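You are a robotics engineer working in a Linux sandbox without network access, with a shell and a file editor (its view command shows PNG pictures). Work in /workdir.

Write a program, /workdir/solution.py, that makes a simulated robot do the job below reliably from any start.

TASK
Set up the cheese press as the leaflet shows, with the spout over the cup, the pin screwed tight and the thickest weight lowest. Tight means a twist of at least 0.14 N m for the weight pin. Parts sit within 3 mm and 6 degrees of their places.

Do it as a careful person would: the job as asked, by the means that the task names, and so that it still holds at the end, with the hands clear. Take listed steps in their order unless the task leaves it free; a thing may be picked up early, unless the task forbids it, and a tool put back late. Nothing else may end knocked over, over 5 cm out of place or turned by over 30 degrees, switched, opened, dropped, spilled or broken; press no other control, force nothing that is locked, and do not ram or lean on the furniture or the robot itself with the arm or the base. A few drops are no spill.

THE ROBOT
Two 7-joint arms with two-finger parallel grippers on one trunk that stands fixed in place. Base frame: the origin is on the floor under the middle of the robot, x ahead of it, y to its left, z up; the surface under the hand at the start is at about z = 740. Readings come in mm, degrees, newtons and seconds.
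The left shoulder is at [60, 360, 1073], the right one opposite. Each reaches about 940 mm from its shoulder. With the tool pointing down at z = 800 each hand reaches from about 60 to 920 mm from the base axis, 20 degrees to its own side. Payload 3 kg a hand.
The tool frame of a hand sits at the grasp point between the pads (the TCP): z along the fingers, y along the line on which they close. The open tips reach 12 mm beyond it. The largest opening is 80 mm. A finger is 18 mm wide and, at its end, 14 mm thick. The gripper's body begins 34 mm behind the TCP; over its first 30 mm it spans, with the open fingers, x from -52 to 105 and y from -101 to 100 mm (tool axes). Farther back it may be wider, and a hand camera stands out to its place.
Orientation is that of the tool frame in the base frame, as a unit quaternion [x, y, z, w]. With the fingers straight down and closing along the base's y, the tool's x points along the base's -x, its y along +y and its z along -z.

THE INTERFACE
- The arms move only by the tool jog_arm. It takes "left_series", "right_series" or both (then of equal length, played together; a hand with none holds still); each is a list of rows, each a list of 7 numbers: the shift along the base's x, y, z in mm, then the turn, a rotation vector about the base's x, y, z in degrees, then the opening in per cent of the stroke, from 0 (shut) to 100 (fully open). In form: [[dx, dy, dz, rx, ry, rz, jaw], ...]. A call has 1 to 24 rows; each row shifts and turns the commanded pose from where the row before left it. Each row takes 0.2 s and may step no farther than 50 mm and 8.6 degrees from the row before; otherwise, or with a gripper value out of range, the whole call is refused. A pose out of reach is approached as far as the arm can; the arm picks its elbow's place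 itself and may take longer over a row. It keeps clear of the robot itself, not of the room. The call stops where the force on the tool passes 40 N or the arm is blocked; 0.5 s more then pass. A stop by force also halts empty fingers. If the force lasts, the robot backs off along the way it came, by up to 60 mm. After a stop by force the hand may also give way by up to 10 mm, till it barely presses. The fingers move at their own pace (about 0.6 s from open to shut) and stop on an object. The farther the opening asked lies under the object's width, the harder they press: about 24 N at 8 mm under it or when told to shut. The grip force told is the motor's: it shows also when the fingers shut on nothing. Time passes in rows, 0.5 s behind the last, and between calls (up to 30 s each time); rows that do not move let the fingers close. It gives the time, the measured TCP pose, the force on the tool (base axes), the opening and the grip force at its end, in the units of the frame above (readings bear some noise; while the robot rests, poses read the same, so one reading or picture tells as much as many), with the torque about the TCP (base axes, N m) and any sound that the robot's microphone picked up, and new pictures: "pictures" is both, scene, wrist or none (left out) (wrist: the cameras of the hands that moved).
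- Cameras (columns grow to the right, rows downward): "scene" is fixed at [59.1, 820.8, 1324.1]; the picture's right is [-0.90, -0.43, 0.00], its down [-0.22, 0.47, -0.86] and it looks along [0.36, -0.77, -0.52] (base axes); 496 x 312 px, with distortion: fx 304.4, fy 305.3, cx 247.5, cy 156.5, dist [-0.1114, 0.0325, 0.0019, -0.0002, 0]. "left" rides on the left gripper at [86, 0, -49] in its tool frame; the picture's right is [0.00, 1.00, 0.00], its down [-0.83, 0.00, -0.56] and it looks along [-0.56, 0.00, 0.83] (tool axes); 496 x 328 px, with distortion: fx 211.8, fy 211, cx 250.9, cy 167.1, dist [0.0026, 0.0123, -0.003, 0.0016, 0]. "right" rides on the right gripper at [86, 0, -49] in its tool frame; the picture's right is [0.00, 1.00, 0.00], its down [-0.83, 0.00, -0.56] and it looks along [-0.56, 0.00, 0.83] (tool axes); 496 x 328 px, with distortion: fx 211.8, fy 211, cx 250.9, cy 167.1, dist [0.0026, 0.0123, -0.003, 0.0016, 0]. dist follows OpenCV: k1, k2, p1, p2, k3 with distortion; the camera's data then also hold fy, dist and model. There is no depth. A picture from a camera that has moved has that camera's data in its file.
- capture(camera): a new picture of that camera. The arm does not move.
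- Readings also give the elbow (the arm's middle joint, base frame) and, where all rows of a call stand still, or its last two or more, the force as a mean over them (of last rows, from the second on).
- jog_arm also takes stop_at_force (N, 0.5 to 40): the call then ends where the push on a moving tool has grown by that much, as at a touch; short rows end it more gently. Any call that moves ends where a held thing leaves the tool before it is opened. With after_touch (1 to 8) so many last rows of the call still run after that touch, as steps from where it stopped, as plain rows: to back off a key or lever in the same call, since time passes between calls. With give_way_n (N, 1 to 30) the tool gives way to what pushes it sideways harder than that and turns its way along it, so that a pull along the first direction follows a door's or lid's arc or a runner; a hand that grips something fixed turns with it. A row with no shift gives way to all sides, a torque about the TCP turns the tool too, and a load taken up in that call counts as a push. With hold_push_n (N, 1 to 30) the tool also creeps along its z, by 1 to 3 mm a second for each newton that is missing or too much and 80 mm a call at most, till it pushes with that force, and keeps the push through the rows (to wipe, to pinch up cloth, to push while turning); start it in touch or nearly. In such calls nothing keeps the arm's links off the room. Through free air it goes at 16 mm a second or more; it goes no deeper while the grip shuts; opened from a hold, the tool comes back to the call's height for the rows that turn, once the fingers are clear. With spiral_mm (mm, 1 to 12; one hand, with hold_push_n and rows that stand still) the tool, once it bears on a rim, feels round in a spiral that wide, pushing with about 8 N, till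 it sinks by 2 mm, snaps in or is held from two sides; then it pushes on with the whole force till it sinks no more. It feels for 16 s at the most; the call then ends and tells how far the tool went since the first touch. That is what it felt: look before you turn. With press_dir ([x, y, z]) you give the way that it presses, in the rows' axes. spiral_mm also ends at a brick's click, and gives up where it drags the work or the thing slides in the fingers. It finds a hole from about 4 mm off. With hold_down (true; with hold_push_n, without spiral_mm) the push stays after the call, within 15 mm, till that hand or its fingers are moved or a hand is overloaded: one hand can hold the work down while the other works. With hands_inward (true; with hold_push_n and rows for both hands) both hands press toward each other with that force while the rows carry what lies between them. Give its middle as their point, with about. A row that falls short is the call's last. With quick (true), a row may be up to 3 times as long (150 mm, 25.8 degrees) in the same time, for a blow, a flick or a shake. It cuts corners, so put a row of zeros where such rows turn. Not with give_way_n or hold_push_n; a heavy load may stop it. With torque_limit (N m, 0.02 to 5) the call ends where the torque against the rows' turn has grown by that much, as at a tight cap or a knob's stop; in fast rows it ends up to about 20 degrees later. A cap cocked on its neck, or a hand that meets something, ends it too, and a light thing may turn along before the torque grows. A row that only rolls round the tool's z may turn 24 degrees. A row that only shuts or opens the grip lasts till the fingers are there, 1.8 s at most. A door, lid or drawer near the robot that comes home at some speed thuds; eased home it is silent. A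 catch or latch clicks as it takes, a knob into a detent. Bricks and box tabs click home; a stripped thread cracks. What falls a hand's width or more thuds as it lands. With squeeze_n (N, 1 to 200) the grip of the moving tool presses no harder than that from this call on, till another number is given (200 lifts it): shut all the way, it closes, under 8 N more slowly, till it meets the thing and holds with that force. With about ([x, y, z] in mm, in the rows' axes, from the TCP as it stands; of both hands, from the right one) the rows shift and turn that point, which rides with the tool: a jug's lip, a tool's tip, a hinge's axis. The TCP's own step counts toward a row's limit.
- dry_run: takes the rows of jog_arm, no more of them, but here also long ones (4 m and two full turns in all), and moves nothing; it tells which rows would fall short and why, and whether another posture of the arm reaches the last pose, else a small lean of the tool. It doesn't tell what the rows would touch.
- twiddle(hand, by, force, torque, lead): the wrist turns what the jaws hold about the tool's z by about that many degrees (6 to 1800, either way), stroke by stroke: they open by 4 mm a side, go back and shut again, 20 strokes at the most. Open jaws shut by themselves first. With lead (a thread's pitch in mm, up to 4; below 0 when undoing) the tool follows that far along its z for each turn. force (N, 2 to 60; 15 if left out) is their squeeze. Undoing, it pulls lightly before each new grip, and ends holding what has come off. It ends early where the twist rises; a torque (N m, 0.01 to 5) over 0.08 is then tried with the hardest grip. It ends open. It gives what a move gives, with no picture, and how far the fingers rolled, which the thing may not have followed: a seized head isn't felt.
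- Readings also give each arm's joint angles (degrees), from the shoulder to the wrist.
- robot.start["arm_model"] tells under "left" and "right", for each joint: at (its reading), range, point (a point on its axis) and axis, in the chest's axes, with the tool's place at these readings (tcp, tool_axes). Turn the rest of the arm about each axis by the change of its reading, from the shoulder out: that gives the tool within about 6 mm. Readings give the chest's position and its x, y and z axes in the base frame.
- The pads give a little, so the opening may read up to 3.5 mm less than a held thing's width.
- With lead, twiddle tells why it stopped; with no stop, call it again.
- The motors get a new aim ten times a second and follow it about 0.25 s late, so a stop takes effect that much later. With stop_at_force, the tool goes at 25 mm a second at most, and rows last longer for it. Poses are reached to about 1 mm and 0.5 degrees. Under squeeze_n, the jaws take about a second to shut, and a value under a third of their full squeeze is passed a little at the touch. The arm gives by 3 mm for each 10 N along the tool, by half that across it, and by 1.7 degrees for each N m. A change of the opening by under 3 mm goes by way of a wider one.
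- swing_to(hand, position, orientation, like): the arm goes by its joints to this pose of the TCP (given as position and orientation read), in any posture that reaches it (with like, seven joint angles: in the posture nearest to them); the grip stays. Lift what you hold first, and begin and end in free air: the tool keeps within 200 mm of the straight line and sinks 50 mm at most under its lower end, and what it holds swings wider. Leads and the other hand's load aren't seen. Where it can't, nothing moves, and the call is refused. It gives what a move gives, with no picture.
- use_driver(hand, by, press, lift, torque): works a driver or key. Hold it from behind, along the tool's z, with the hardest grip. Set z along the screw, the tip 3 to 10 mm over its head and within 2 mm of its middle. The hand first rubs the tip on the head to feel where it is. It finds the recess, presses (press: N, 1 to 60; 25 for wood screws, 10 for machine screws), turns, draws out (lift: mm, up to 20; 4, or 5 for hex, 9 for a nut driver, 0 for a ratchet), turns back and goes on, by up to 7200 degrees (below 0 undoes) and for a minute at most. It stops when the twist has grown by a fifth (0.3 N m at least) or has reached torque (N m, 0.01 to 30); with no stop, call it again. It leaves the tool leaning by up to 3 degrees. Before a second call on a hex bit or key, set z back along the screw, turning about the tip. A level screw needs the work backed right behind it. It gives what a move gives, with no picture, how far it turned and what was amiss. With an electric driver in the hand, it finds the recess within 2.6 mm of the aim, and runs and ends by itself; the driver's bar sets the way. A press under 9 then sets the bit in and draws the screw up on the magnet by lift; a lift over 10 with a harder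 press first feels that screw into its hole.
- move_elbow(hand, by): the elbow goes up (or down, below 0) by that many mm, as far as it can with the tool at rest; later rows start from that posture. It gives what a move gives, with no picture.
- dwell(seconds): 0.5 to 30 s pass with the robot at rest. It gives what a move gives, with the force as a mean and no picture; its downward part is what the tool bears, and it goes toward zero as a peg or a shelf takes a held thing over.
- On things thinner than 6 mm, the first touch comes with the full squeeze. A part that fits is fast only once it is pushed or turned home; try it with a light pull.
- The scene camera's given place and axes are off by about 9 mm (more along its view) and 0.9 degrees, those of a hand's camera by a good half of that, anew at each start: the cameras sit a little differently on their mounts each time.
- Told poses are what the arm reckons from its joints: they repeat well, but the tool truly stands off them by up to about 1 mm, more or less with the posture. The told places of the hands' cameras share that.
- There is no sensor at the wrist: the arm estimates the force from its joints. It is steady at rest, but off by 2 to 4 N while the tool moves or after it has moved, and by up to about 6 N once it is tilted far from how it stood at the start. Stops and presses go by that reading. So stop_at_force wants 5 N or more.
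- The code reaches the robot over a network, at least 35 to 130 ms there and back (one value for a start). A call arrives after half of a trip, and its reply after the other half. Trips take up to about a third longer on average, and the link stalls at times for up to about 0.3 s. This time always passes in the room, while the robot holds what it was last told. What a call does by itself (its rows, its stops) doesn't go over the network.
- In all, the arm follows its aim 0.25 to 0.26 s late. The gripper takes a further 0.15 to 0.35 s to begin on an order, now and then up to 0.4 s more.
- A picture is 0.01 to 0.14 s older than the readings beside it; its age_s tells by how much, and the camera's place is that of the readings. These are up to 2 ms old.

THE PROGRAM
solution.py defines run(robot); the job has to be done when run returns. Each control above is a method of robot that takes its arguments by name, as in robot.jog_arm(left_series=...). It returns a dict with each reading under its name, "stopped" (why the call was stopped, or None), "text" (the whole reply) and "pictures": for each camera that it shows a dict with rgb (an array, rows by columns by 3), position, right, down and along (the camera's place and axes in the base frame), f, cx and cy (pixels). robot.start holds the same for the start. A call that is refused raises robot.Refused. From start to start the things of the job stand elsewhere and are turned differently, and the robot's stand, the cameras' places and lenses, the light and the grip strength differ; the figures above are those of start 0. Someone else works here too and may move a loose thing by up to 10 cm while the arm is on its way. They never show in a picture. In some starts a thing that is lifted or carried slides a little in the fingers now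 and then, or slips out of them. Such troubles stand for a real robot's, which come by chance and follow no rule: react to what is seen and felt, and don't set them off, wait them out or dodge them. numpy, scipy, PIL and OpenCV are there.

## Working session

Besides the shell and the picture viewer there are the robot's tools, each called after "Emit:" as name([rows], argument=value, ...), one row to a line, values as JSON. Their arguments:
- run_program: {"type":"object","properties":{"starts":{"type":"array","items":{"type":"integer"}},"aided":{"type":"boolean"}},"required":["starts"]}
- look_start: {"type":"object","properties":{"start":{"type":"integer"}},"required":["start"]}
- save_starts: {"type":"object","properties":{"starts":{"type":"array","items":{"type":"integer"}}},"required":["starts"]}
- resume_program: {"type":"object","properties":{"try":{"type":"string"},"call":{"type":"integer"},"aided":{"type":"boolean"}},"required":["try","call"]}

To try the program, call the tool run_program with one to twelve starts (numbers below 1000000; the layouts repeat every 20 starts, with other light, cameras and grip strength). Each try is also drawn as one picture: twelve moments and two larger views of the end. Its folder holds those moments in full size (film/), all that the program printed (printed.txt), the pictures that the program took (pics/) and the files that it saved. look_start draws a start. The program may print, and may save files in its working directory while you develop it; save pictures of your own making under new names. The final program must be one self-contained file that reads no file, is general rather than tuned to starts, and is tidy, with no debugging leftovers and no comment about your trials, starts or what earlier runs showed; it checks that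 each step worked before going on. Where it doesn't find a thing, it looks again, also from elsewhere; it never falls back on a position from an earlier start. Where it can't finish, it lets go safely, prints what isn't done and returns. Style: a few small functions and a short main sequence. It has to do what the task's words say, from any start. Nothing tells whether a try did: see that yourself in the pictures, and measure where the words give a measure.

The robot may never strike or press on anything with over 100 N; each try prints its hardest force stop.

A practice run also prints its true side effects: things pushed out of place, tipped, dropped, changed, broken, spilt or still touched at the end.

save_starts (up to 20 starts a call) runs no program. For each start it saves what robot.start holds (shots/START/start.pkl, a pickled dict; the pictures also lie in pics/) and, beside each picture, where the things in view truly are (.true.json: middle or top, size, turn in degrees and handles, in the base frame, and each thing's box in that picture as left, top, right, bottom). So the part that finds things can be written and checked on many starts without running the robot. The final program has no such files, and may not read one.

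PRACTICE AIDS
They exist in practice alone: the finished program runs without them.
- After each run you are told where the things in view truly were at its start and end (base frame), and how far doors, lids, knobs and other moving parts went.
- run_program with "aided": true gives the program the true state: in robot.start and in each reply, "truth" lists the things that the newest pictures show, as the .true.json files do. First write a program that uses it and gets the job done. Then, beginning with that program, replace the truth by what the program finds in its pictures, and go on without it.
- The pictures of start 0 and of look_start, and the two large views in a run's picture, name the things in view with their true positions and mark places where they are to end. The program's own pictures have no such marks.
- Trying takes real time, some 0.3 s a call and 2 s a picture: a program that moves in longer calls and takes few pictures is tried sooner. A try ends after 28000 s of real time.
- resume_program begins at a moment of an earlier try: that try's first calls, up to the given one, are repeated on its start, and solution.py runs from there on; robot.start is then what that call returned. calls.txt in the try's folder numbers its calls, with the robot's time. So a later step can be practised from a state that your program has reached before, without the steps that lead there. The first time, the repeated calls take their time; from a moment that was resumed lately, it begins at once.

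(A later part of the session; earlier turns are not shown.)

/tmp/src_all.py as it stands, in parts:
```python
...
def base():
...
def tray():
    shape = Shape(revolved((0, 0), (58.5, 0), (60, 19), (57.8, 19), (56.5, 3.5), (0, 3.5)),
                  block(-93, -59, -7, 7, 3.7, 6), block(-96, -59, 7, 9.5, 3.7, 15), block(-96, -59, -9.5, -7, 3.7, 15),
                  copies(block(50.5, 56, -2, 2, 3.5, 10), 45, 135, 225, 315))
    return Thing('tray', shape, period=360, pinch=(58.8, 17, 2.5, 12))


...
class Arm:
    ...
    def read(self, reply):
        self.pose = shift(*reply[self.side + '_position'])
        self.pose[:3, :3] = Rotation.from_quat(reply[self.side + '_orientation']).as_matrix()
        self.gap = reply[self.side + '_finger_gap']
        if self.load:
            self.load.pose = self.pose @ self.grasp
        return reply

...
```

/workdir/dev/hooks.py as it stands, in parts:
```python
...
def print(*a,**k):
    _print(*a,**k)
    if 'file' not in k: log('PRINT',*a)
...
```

Emit:
run_program(starts=[117,120,121,122,123,124,125,126,127,128,129])

```text
start 117: the program ran to its end; ended at 953 s after 470 calls; force stops 0; side effects: none; picture: runs/028_start117/film.png
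truly, at the start (base frame, mm): press base middle [463.0, -82.0, 767.0], turned -90.0 degrees; guide post middle [567.0, -252.0, 834.0], turned -90.0 degrees; guide post middle [567.0, -307.0, 834.0], turned -90.0 degrees; guide post middle [567.0, -362.0, 834.0], turned -90.0 degrees; guide post middle [567.0, -417.0, 834.0], turned -90.0 degrees; drip tray middle [329.0, 178.0, 758.0], turned -102.0 degrees; filled cheese mould middle [305.0, 371.0, 788.0], turned -149.0 degrees; mould follower middle [679.0, -414.0, 757.0], turned -146.0 degrees; pusher block middle [514.0, -302.0, 768.0], turned 89.0 degrees; press plate middle [549.0, 172.0, 780.0], turned 85.0 degrees; thick weight middle [360.0, -504.0, 763.0], turned -49.0 degrees; medium weight middle [415.0, -285.0, 757.0], turned 153.0 degrees; thin weight middle [466.0, -466.0, 754.0], turned -55.0 degrees; whey cup middle [423.0, -608.0, 761.0], turned 53.0 degrees; weight pin middle [260.0, -510.0, 769.0], turned -81.0 degrees; parts board middle [442.0, -372.0, 754.0], turned -90.0 degrees
truly, at the end (base frame, mm): press base middle [462.0, -82.0, 767.0], turned -90.0 degrees; guide post middle [541.0, -6.0, 854.0], turned -101.0 degrees; guide post middle [543.0, -156.0, 854.0], turned -101.0 degrees; guide post middle [453.0, -157.0, 854.0], turned -56.0 degrees; guide post middle [451.0, -7.0, 854.0], turned -11.0 degrees; drip tray middle [479.0, -82.0, 800.0], turned -90.0 degrees; filled cheese mould middle [497.0, -82.0, 834.0], turned -174.0 degrees; press plate middle [498.0, -82.0, 922.0], turned 90.0 degrees; thick weight middle [498.0, -82.0, 928.0], turned 6.0 degrees; medium weight middle [498.0, -82.0, 952.0], turned 164.0 degrees; thin weight middle [498.0, -81.0, 967.0], turned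 -10.0 degrees; whey cup middle [393.0, -83.0, 765.0], turned 93.0 degrees; weight pin middle [498.0, -82.0, 962.0], turned -16.0 degrees; parts board middle [442.0, -372.0, 754.0], turned -90.0 degrees
The press is set up.

start 120: the program ran to its end; ended at 1019 s after 482 calls; force stops 0; side effects: none; picture: runs/028_start120/film.png
truly, at the start (base frame, mm): press base middle [487.0, -44.0, 767.0], turned -100.0 degrees; guide post middle [593.0, -231.0, 834.0], turned -92.0 degrees; guide post middle [591.0, -286.0, 834.0], turned -92.0 degrees; guide post middle [589.0, -341.0, 834.0], turned -92.0 degrees; guide post middle [586.0, -396.0, 834.0], turned -92.0 degrees; drip tray middle [347.0, 186.0, 758.0], turned -90.0 degrees; filled cheese mould middle [317.0, 414.0, 788.0], turned 135.0 degrees; mould follower middle [347.0, -318.0, 765.0], turned -14.0 degrees; pusher block middle [491.0, -384.0, 768.0], turned 163.0 degrees; press plate middle [527.0, 264.0, 780.0], turned -80.0 degrees; thick weight middle [489.0, -264.0, 763.0], turned -51.0 degrees; medium weight middle [293.0, -30.0, 749.0], turned 95.0 degrees; thin weight middle [298.0, -526.0, 751.0], turned 175.0 degrees; whey cup middle [466.0, -531.0, 765.0], turned -159.0 degrees; weight pin middle [399.0, -420.0, 777.0], turned 113.0 degrees; parts board middle [463.0, -346.0, 754.0], turned -92.0 degrees
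truly, at the end (base frame, mm): press base middle [487.0, -44.0, 767.0], turned -100.0 degrees; guide post middle [579.0, 15.0, 854.0], turned -89.0 degrees; guide post middle [552.0, -132.0, 854.0], turned -112.0 degrees; guide post middle [490.0, 31.0, 854.0], turned -89.0 degrees; guide post middle [464.0, -116.0, 854.0], turned -67.0 degrees; drip tray middle [503.0, -48.0, 800.0], turned -100.0 degrees; filled cheese mould middle [519.0, -50.0, 834.0], turned 98.0 degrees; pusher block middle [519.0, -51.0, 879.0], turned -114.0 degrees; press plate middle [522.0, -51.0, 922.0], turned -101.0 degrees; thick weight middle [522.0, -51.0, 928.0], turned -46.0 degrees; medium weight middle [523.0, -51.0, 952.0], turned 75.0 degrees; thin weight middle [522.0, -50.0, 967.0], turned -96.0 degrees; whey cup middle [418.0, -31.0, 765.0], turned -79.0 degrees; weight pin middle [522.0, -51.0, 962.0], turned 157.0 degrees; parts board middle [463.0, -346.0, 754.0], turned -92.0 degrees
The press is set up.

start 121: the program ran to its end; ended at 1277 s after 617 calls; force stops 0; side effects: none; picture: runs/028_start121/film.png
truly, at the start (base frame, mm): press base middle [573.0, -31.0, 767.0], turned -88.0 degrees; guide post middle [668.0, -196.0, 834.0], turned -91.0 degrees; guide post middle [666.0, -251.0, 834.0], turned -91.0 degrees; guide post middle [665.0, -306.0, 834.0], turned -91.0 degrees; guide post middle [664.0, -361.0, 834.0], turned -91.0 degrees; drip tray middle [467.0, 154.0, 758.0], turned 86.0 degrees; filled cheese mould middle [524.0, 410.0, 788.0], turned -156.0 degrees; mould follower middle [557.0, -208.0, 765.0], turned -91.0 degrees; pusher block middle [532.0, -452.0, 768.0], turned -67.0 degrees; press plate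 middle [647.0, 206.0, 780.0], turned -92.0 degrees; thick weight middle [467.0, -299.0, 763.0], turned -17.0 degrees; medium weight middle [402.0, -126.0, 754.0], turned -104.0 degrees; thin weight middle [373.0, -314.0, 754.0], turned 79.0 degrees; whey cup middle [441.0, -442.0, 769.0], turned -54.0 degrees; weight pin middle [701.0, -521.0, 752.0], turned -177.0 degrees; parts board middle [540.0, -313.0, 754.0], turned -91.0 degrees
truly, at the end (base frame, mm): press base middle [573.0, -31.0, 767.0], turned -88.0 degrees; guide post middle [565.0, -106.0, 854.0], turned -100.0 degrees; guide post middle [560.0, 44.0, 854.0], turned -100.0 degrees; guide post middle [650.0, 47.0, 854.0], turned -100.0 degrees; guide post middle [654.0, -103.0, 854.0], turned -77.0 degrees; drip tray middle [590.0, -30.0, 800.0], turned -88.0 degrees; filled cheese mould middle [609.0, -29.0, 834.0], turned 84.0 degrees; pusher block middle [609.0, -30.0, 879.0], turned 16.0 degrees; press plate middle [607.0, -30.0, 922.0], turned -88.0 degrees; thick weight middle [606.0, -31.0, 928.0], turned 5.0 degrees; medium weight middle [607.0, -31.0, 952.0], turned -104.0 degrees; thin weight middle [607.0, -31.0, 967.0], turned 107.0 degrees; whey cup middle [503.0, -33.0, 765.0], turned -37.0 degrees; weight pin middle [607.0, -30.0, 962.0], turned -78.0 degrees
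tray: it slipped out of the fingers
tray: it slipped out of the fingers
thin weight: it slipped out of the fingers
The press is set up.

start 122: the program ran to its end; ended at 936 s after 464 calls; force stops 0; side effects: none; picture: runs/028_start122/film.png
truly, at the start (base frame, mm): press base middle [587.0, 77.0, 767.0], turned -87.0 degrees; guide post middle [665.0, -93.0, 834.0], turned -90.0 degrees; guide post middle [665.0, -148.0, 834.0], turned -90.0 degrees; guide post middle [665.0, -203.0, 834.0], turned -90.0 degrees; guide post middle [664.0, -258.0, 834.0], turned -90.0 degrees; drip tray middle [435.0, 293.0, 758.0], turned 8.0 degrees; filled cheese mould middle [413.0, 531.0, 788.0], turned 26.0 degrees; mould follower middle [528.0, -162.0, 765.0], turned -81.0 degrees; pusher block middle [393.0, -342.0, 768.0], turned 164.0 degrees; press plate middle [647.0, 430.0, 777.0], turned 147.0 degrees; thick weight middle [644.0, -456.0, 755.0], turned -137.0 degrees; medium weight middle [481.0, -363.0, 757.0], turned 156.0 degrees; thin weight middle [601.0, -304.0, 754.0], turned -73.0 degrees; whey cup middle [799.0, -237.0, 761.0], turned 167.0 degrees; weight pin middle [617.0, -218.0, 777.0], turned -93.0 degrees; parts board middle [540.0, -213.0, 754.0], turned -90.0 degrees
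truly, at the end (base frame, mm): press base middle [587.0, 77.0, 767.0], turned -87.0 degrees; guide post middle [670.0, 6.0, 854.0], turned -98.0 degrees; guide post middle [573.0, 151.0, 854.0], turned -87.0 degrees; guide post middle [581.0, 2.0, 854.0], turned -76.0 degrees; guide post middle [663.0, 156.0, 854.0], turned -98.0 degrees; drip tray middle [604.0, 78.0, 800.0], turned -87.0 degrees; filled cheese mould middle [622.0, 80.0, 834.0], turned -31.0 degrees; press plate middle [621.0, 79.0, 922.0], turned 93.0 degrees; thick weight middle [621.0, 79.0, 928.0], turned -90.0 degrees; medium weight middle [620.0, 79.0, 952.0], turned -167.0 degrees; thin weight middle [621.0, 79.0, 967.0], turned -40.0 degrees; whey cup middle [518.0, 73.0, 765.0], turned 141.0 degrees; weight pin middle [621.0, 79.0, 962.0], turned -70.0 degrees; parts board middle [550.0, 370.0, 748.0], turned -92.0 degrees
The press is set up.

start 123: the program ran to its end; ended at 1010 s after 488 calls; force stops 0; side effects: none; picture: runs/028_start123/film.png
truly, at the start (base frame, mm): press base middle [668.0, -32.0, 767.0], turned -90.0 degrees; guide post middle [767.0, -202.0, 834.0], turned -90.0 degrees; guide post middle [767.0, -257.0, 834.0], turned -90.0 degrees; guide post middle [767.0, -312.0, 834.0], turned -90.0 degrees; guide post middle [767.0, -367.0, 834.0], turned -90.0 degrees; drip tray middle [520.0, 180.0, 758.0], turned 132.0 degrees; filled cheese mould middle [494.0, 385.0, 788.0], turned 121.0 degrees; mould follower middle [678.0, -239.0, 765.0], turned 6.0 degrees; pusher block middle [594.0, -502.0, 765.0], turned 179.0 degrees; press plate middle [729.0, 203.0, 780.0], turned -94.0 degrees; thick weight middle [657.0, -344.0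, 763.0], turned -12.0 degrees; medium weight middle [483.0, -159.0, 756.0], turned -108.0 degrees; thin weight middle [469.0, -384.0, 754.0], turned 83.0 degrees; whey cup middle [458.0, -291.0, 766.0], turned -83.0 degrees; weight pin middle [909.0, -439.0, 769.0], turned -142.0 degrees; parts board middle [642.0, 254.0, 748.0], turned -94.0 degrees
truly, at the end (base frame, mm): press base middle [668.0, -32.0, 767.0], turned -90.0 degrees; guide post middle [657.0, 43.0, 854.0], turned -101.0 degrees; guide post middle [747.0, 43.0, 854.0], turned -101.0 degrees; guide post middle [747.0, -107.0, 854.0], turned -101.0 degrees; guide post middle [657.0, -107.0, 854.0], turned -56.0 degrees; drip tray middle [685.0, -31.0, 800.0], turned -90.0 degrees; filled cheese mould middle [703.0, -33.0, 834.0], turned -4.0 degrees; mould follower middle [703.0, -32.0, 866.0], turned 86.0 degrees; press plate middle [703.0, -31.0, 922.0], turned -90.0 degrees; thick weight middle [703.0, -31.0, 928.0], turned 12.0 degrees; medium weight middle [703.0, -31.0, 952.0], turned 168.0 degrees; thin weight middle [703.0, -31.0, 967.0], turned 169.0 degrees; whey cup middle [598.0, -32.0, 765.0], turned -87.0 degrees; weight pin middle [703.0, -31.0, 962.0], turned -112.0 degrees
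thin weight: it slipped out of the fingers
The press is set up.

start 124: the program ran to its end; ended at 988 s after 490 calls; force stops 0; side effects: none; picture: runs/028_start124/film.png
truly, at the start (base frame, mm): press base middle [644.0, 55.0, 767.0], turned -90.0 degrees; guide post middle [767.0, -102.0, 834.0], turned -90.0 degrees; guide post middle [767.0, -157.0, 834.0], turned -90.0 degrees; guide post middle [767.0, -212.0, 834.0], turned -90.0 degrees; guide post middle [767.0, -267.0, 834.0], turned -90.0 degrees; drip tray middle [559.0, 328.0, 758.0], turned 66.0 degrees; filled cheese mould middle [561.0, 503.0, 788.0], turned 80.0 degrees; mould follower middle [657.0, -117.0, 765.0], turned -90.0 degrees; pusher block middle [724.0, -323.0, 768.0], turned -32.0 degrees; press plate middle [755.0, 285.0, 780.0], turned 83.0 degrees; thick weight middle [567.0, -358.0, 763.0], turned 148.0 degrees; medium weight middle [555.0, -225.0, 757.0], turned 31.0 degrees; thin weight middle [474.0, -309.0, 754.0], turned -174.0 degrees; whey cup middle [810.0, -440.0, 761.0], turned -20.0 degrees; weight pin middle [693.0, -434.0, 769.0], turned -27.0 degrees; parts board middle [642.0, -222.0, 754.0], turned -90.0 degrees
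truly, at the end (base frame, mm): press base middle [644.0, 55.0, 767.0], turned -90.0 degrees; guide post middle [633.0, 130.0, 854.0], turned -102.0 degrees; guide post middle [634.0, -20.0, 854.0], turned -78.0 degrees; guide post middle [724.0, -20.0, 854.0], turned -101.0 degrees; guide post middle [723.0, 130.0, 854.0], turned -101.0 degrees; drip tray middle [660.0, 55.0, 800.0], turned -89.0 degrees; filled cheese mould middle [678.0, 55.0, 834.0], turned -6.0 degrees; pusher block middle [678.0, 56.0, 879.0], turned 51.0 degrees; press plate middle [679.0, 55.0, 922.0], turned 90.0 degrees; thick weight middle [679.0, 56.0, 928.0], turned -177.0 degrees; medium weight middle [679.0, 55.0, 952.0], turned 51.0 degrees; thin weight middle [679.0, 56.0, 967.0], turned -144.0 degrees; whey cup middle [574.0, 54.0, 765.0], turned -10.0 degrees; weight pin middle [679.0, 55.0, 962.0], turned 8.0 degrees
The press is set up.

start 125: the program ran to its end; ended at 1036 s after 508 calls; force stops 0; side effects: none; picture: runs/028_start125/film.png
truly, at the start (base frame, mm): press base middle [631.0, -122.0, 767.0], turned -87.0 degrees; guide post middle [706.0, -295.0, 834.0], turned -90.0 degrees; guide post middle [706.0, -350.0, 834.0], turned -90.0 degrees; guide post middle [706.0, -405.0, 834.0], turned -90.0 degrees; guide post middle [706.0, -460.0, 834.0], turned -90.0 degrees; drip tray middle [500.0, 100.0, 758.0], turned -88.0 degrees; filled cheese mould middle [569.0, 310.0, 788.0], turned 14.0 degrees; mould follower middle [607.0, -363.0, 765.0], turned 93.0 degrees; pusher block middle [843.0, -410.0, 760.0], turned -133.0 degrees; press plate middle [666.0, 145.0, 780.0], turned -88.0 degrees; thick weight middle [496.0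, -404.0, 763.0], turned -132.0 degrees; medium weight middle [467.0, -165.0, 749.0], turned -41.0 degrees; thin weight middle [554.0, -649.0, 746.0], turned -39.0 degrees; whey cup middle [613.0, -508.0, 769.0], turned -108.0 degrees; weight pin middle [822.0, -545.0, 769.0], turned -159.0 degrees; parts board middle [575.0, 187.0, 748.0], turned -88.0 degrees
truly, at the end (base frame, mm): press base middle [631.0, -122.0, 767.0], turned -87.0 degrees; guide post middle [715.0, -192.0, 854.0], turned -120.0 degrees; guide post middle [617.0, -48.0, 854.0], turned -98.0 degrees; guide post middle [626.0, -198.0, 854.0], turned -76.0 degrees; guide post middle [706.0, -43.0, 854.0], turned -29.0 degrees; drip tray middle [648.0, -121.0, 800.0], turned -88.0 degrees; filled cheese mould middle [666.0, -121.0, 834.0], turned -85.0 degrees; mould follower middle [667.0, -122.0, 866.0], turned -175.0 degrees; pusher block middle [667.0, -122.0, 879.0], turned -54.0 degrees; press plate middle [665.0, -120.0, 922.0], turned -86.0 degrees; thick weight middle [665.0, -120.0, 928.0], turned -103.0 degrees; medium weight middle [666.0, -120.0, 952.0], turned -42.0 degrees; thin weight middle [666.0, -120.0, 967.0], turned 14.0 degrees; whey cup middle [562.0, -127.0, 765.0], turned -84.0 degrees; weight pin middle [665.0, -120.0, 962.0], turned -120.0 degrees; parts board middle [581.0, -415.0, 754.0], turned -90.0 degrees
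The press is set up.

start 126: the program ran to its end; ended at 989 s after 500 calls; force stops 0; side effects: none; picture: runs/028_start126/film.png
truly, at the start (base frame, mm): press base middle [470.0, -128.0, 767.0], turned -1.0 degrees; guide post middle [617.0, -302.0, 834.0], turned -90.0 degrees; guide post middle [617.0, -357.0, 834.0], turned -90.0 degrees; guide post middle [617.0, -412.0, 834.0], turned -90.0 degrees; guide post middle [617.0, -467.0, 834.0], turned -90.0 degrees; drip tray middle [419.0, 91.0, 758.0], turned -7.0 degrees; filled cheese mould middle [493.0, 310.0, 788.0], turned -179.0 degrees; mould follower middle [686.0, -648.0, 757.0], turned 131.0 degrees; pusher block middle [470.0, -284.0, 768.0], turned 86.0 degrees; press plate middle [598.0, 144.0, 780.0], turned -84.0 degrees; thick weight middle [345.0, -499.0, 763.0], turned 95.0 degrees; medium weight middle [435.0, -401.0, 757.0], turned 61.0 degrees; thin weight middle [425.0, -648.0, 746.0], turned 107.0 degrees; whey cup middle [564.0, -387.0, 769.0], turned -107.0 degrees; weight pin middle [706.0, -425.0, 769.0], turned -138.0 degrees; parts board middle [492.0, -422.0, 754.0], turned -90.0 degrees
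truly, at the end (base frame, mm): press base middle [470.0, -128.0, 767.0], turned -1.0 degrees; guide post middle [397.0, -47.0, 854.0], turned -80.0 degrees; guide post middle [547.0, -51.0, 854.0], turned -103.0 degrees; guide post middle [395.0, -137.0, 854.0], turned -13.0 degrees; guide post middle [545.0, -141.0, 854.0], turned -58.0 degrees; drip tray middle [470.0, -112.0, 800.0], turned -1.0 degrees; filled cheese mould middle [472.0, -94.0, 834.0], turned -139.0 degrees; mould follower middle [471.0, -94.0, 866.0], turned 154.0 degrees; pusher block middle [471.0, -94.0, 879.0], turned 59.0 degrees; press plate middle [470.0, -94.0, 922.0], turned 179.0 degrees; thick weight middle [469.0, -94.0, 928.0], turned 154.0 degrees; medium weight middle [469.0, -94.0, 952.0], turned 100.0 degrees; thin weight middle [470.0, -94.0, 967.0], turned -163.0 degrees; whey cup middle [468.0, -198.0, 765.0], turned -33.0 degrees; weight pin middle [470.0, -94.0, 962.0], turned -104.0 degrees; parts board middle [492.0, -422.0, 754.0], turned -90.0 degrees
The press is set up.

start 127: the program ran to its end; ended at 1010 s after 485 calls; force stops 0; side effects: none; picture: runs/028_start127/film.png
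truly, at the start (base frame, mm): press base middle [549.0, 25.0, 767.0], turned -88.0 degrees; guide post middle [608.0, -142.0, 834.0], turned -90.0 degrees; guide post middle [608.0, -197.0, 834.0], turned -90.0 degrees; guide post middle [607.0, -252.0, 834.0], turned -90.0 degrees; guide post middle [607.0, -307.0, 834.0], turned -90.0 degrees; drip tray middle [430.0, 231.0, 758.0], turned -93.0 degrees; filled cheese mould middle [452.0, 492.0, 787.0], turned 115.0 degrees; mould follower middle [498.0, -156.0, 765.0], turned -90.0 degrees; pusher block middle [470.0, -293.0, 768.0], turned 38.0 degrees; press plate middle [600.0, 263.0, 780.0], turned -93.0 degrees; thick weight middle [362.0, -117.0, 763.0], turned 75.0 degrees; medium weight middle [359.0, 39.0, 749.0], turned -72.0 degrees; thin weight middle [442.0, -371.0, 754.0], turned 178.0 degrees; whey cup middle [560.0, -454.0, 761.0], turned 148.0 degrees; weight pin middle [475.0, -477.0, 769.0], turned -89.0 degrees; parts board middle [512.0, 312.0, 748.0], turned -93.0 degrees
truly, at the end (base frame, mm): press base middle [549.0, 25.0, 767.0], turned -88.0 degrees; guide post middle [626.0, 103.0, 854.0], turned -88.0 degrees; guide post middle [541.0, -50.0, 854.0], turned -77.0 degrees; guide post middle [536.0, 100.0, 854.0], turned -77.0 degrees; guide post middle [631.0, -47.0, 854.0], turned -100.0 degrees; drip tray middle [565.0, 25.0, 800.0], turned -88.0 degrees; filled cheese mould middle [584.0, 26.0, 834.0], turned -18.0 degrees; press plate middle [583.0, 27.0, 922.0], turned -88.0 degrees; thick weight middle [584.0, 27.0, 928.0], turned 71.0 degrees; medium weight middle [584.0, 27.0, 952.0], turned -60.0 degrees; thin weight middle [584.0, 28.0, 967.0], turned -146.0 degrees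; whey cup middle [480.0, 23.0, 765.0], turned 166.0 degrees; weight pin middle [583.0, 27.0, 962.0], turned -38.0 degrees
The press is set up.

start 128: the program ran to its end; ended at 1182 s after 545 calls; force stops 0; side effects: none; picture: runs/028_start128/film.png
truly, at the start (base frame, mm): press base middle [670.0, 32.0, 767.0], turned -87.0 degrees; guide post middle [767.0, -152.0, 834.0], turned -90.0 degrees; guide post middle [767.0, -207.0, 834.0], turned -90.0 degrees; guide post middle [767.0, -262.0, 834.0], turned -90.0 degrees; guide post middle [767.0, -317.0, 834.0], turned -90.0 degrees; drip tray middle [538.0, 273.0, 758.0], turned 57.0 degrees; filled cheese mould middle [588.0, 485.0, 788.0], turned -62.0 degrees; mould follower middle [883.0, -322.0, 757.0], turned 124.0 degrees; pusher block middle [607.0, -144.0, 768.0], turned 75.0 degrees; press plate middle [724.0, 278.0, 780.0], turned -96.0 degrees; thick weight middle [459.0, -441.0, 760.0], turned 27.0 degrees; medium weight middle [497.0, 51.0, 749.0], turned 58.0 degrees; thin weight middle [738.0, -478.0, 746.0], turned -1.0 degrees; whey cup middle [828.0, -496.0, 761.0], turned 27.0 degrees; weight pin middle [626.0, -482.0, 752.0], turned -180.0 degrees; parts board middle [640.0, 332.0, 748.0], turned -96.0 degrees
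truly, at the end (base frame, mm): press base middle [670.0, 32.0, 767.0], turned -87.0 degrees; guide post middle [745.0, 111.0, 854.0], turned -98.0 degrees; guide post middle [754.0, -38.0, 854.0], turned -99.0 degrees; guide post middle [655.0, 106.0, 854.0], turned -97.0 degrees; guide post middle [664.0, -43.0, 854.0], turned -76.0 degrees; drip tray middle [687.0, 32.0, 800.0], turned -87.0 degrees; filled cheese mould middle [705.0, 34.0, 834.0], turned -140.0 degrees; press plate middle [705.0, 34.0, 922.0], turned -87.0 degrees; thick weight middle [705.0, 34.0, 928.0], turned 25.0 degrees; medium weight middle [704.0, 35.0, 952.0], turned 66.0 degrees; thin weight middle [706.0, 34.0, 967.0], turned 87.0 degrees; whey cup middle [601.0, 29.0, 765.0], turned 47.0 degrees; weight pin middle [705.0, 34.0, 962.0], turned 52.0 degrees
The press is set up.

start 129: the program ran to its end; ended at 957 s after 471 calls; force stops 0; side effects: none; picture: runs/028_start129/film.png
truly, at the start (base frame, mm): press base middle [518.0, -82.0, 767.0], turned -90.0 degrees; guide post middle [617.0, -252.0, 834.0], turned -90.0 degrees; guide post middle [617.0, -307.0, 834.0], turned -90.0 degrees; guide post middle [617.0, -362.0, 834.0], turned -90.0 degrees; guide post middle [617.0, -417.0, 834.0], turned -90.0 degrees; drip tray middle [379.0, 124.0, 758.0], turned -20.0 degrees; filled cheese mould middle [416.0, 364.0, 788.0], turned -98.0 degrees; mould follower middle [688.0, -430.0, 762.0], turned -89.0 degrees; pusher block middle [367.0, -261.0, 768.0], turned 28.0 degrees; press plate middle [573.0, 155.0, 780.0], turned -92.0 degrees; thick weight middle [368.0, -401.0, 763.0], turned 62.0 degrees; medium weight middle [543.0, -236.0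, 757.0], turned 72.0 degrees; thin weight middle [485.0, -574.0, 746.0], turned -74.0 degrees; whey cup middle [626.0, -609.0, 761.0], turned 116.0 degrees; weight pin middle [576.0, -446.0, 777.0], turned 87.0 degrees; parts board middle [492.0, -372.0, 754.0], turned -90.0 degrees
truly, at the end (base frame, mm): press base middle [518.0, -82.0, 767.0], turned -90.0 degrees; guide post middle [507.0, -157.0, 854.0], turned -34.0 degrees; guide post middle [597.0, -7.0, 854.0], turned -100.0 degrees; guide post middle [597.0, -157.0, 854.0], turned -34.0 degrees; guide post middle [507.0, -7.0, 854.0], turned -44.0 degrees; drip tray middle [533.0, -82.0, 800.0], turned -89.0 degrees; filled cheese mould middle [551.0, -82.0, 834.0], turned -117.0 degrees; press plate middle [552.0, -82.0, 922.0], turned -90.0 degrees; thick weight middle [552.0, -83.0, 928.0], turned 104.0 degrees; medium weight middle [551.0, -83.0, 952.0], turned 12.0 degrees; thin weight middle [552.0, -83.0, 967.0], turned 15.0 degrees; whey cup middle [448.0, -82.0, 765.0], turned 145.0 degrees; weight pin middle [552.0, -82.0, 962.0], turned 127.0 degrees; parts board middle [492.0, -372.0, 754.0], turned -90.0 degrees
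thin weight: it slipped out of the fingers
The press is set up.
```

```bash
cd /workdir && cat > dev/chk.py <<'E'
import numpy as np,sys
# rows: start; base x y yaw; cup; tray x y yaw; centred parts ...; posts
def check(s,base,cup,tray,centred,posts):
    h=np.radians(base[2]+90); u=np.array([np.cos(h),np.sin(h)]); v=np.array([-u[1],u[0]]); c=np.array(base[:2])+34.5*u
    S=[c+a*u+b*v for a in(45,-45) for b in(75,-75)]
    n=np.linalg.norm
    print(s,'cup %.1f tray %.1f/%d deg stack %.1f posts %.1f'%(n(cup-(c-103.5*u)),n(tray[:2]-(c-18*u)),tray[2]-base[2],max(n(p-c) for p in np.array(centred)),max(min(n(p-q) for q in S) for p in np.array(posts))))
E
python3 - <<'E'
exec(open('/workdir/dev/chk.py').read())
check(120,(487,-44,-100),(418,-31),(503,-48,-100),[(519,-50),(519,-51),(522,-51),(523,-51),(522,-50)],[(579,15),(552,-132),(490,31),(464,-116)])
check(121,(573,-31,-88),(503,-33),(590,-30,-88),[(609,-29),(609,-30),(607,-30),(606,-31),(607,-31)],[(565,-106),(560,44),(650,47),(654,-103)])
check(122,(587,77,-87),(518,73),(604,78,-87),[(622,80),(621,79),(620,79)],[(670,6),(573,151),(581,2),(663,156)])
check(123,(668,-32,-90),(598,-32),(685,-31,-90),[(703,-33),(703,-32),(703,-31)],[(657,43),(747,43),(747,-107),(657,-107)])
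check(124,(644,55,-90),(574,54),(660,55,-89),[(678,55),(678,56),(679,55),(679,56)],[(633,130),(634,-20),(724,-20),(723,130)])
check(125,(631,-122,-87),(562,-127),(648,-121,-88),[(666,-121),(667,-122),(665,-120),(666,-120)],[(715,-192),(617,-48),(626,-198),(706,-43)])
check(126,(470,-128,-1),(468,-198),(470,-112,-1),[(472,-94),(471,-94),(470,-94),(469,-94)],[(397,-47),(547,-51),(395,-137),(545,-141)])
check(127,(549,25,-88),(480,23),(565,25,-88),[(584,26),(583,27),(584,27),(584,28)],[(626,103),(541,-50),(536,100),(631,-47)])
check(128,(670,32,-87),(601,29),(687,32,-87),[(705,34),(704,35),(706,34)],[(745,111),(754,-38),(655,106),(664,-43)])
check(129,(518,-82,-90),(448,-82),(533,-82,-89),[(551,-82),(552,-83),(551,-83)],[(507,-157),(597,-7),(597,-157),(507,-7)])
E
```

```text
120 cup 1.5 tray 1.2/0 deg stack 2.3 posts 1.3
121 cup 1.1 tray 0.7/0 deg stack 1.9 posts 1.1
122 cup 0.4 tray 0.5/0 deg stack 1.5 posts 0.7
123 cup 1.0 tray 1.1/0 deg stack 1.1 posts 0.5
124 cup 1.4 tray 0.5/1 deg stack 1.1 posts 0.5
125 cup 1.4 tray 0.5/-1 deg stack 2.4 posts 1.7
126 cup 1.3 tray 0.6/0 deg stack 1.7 posts 1.3
127 cup 0.4 tray 0.8/0 deg stack 1.9 posts 0.4
128 cup 0.6 tray 1.0/0 deg stack 1.6 posts 1.0
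129 cup 1.0 tray 1.5/1 deg stack 1.8 posts 0.5
```

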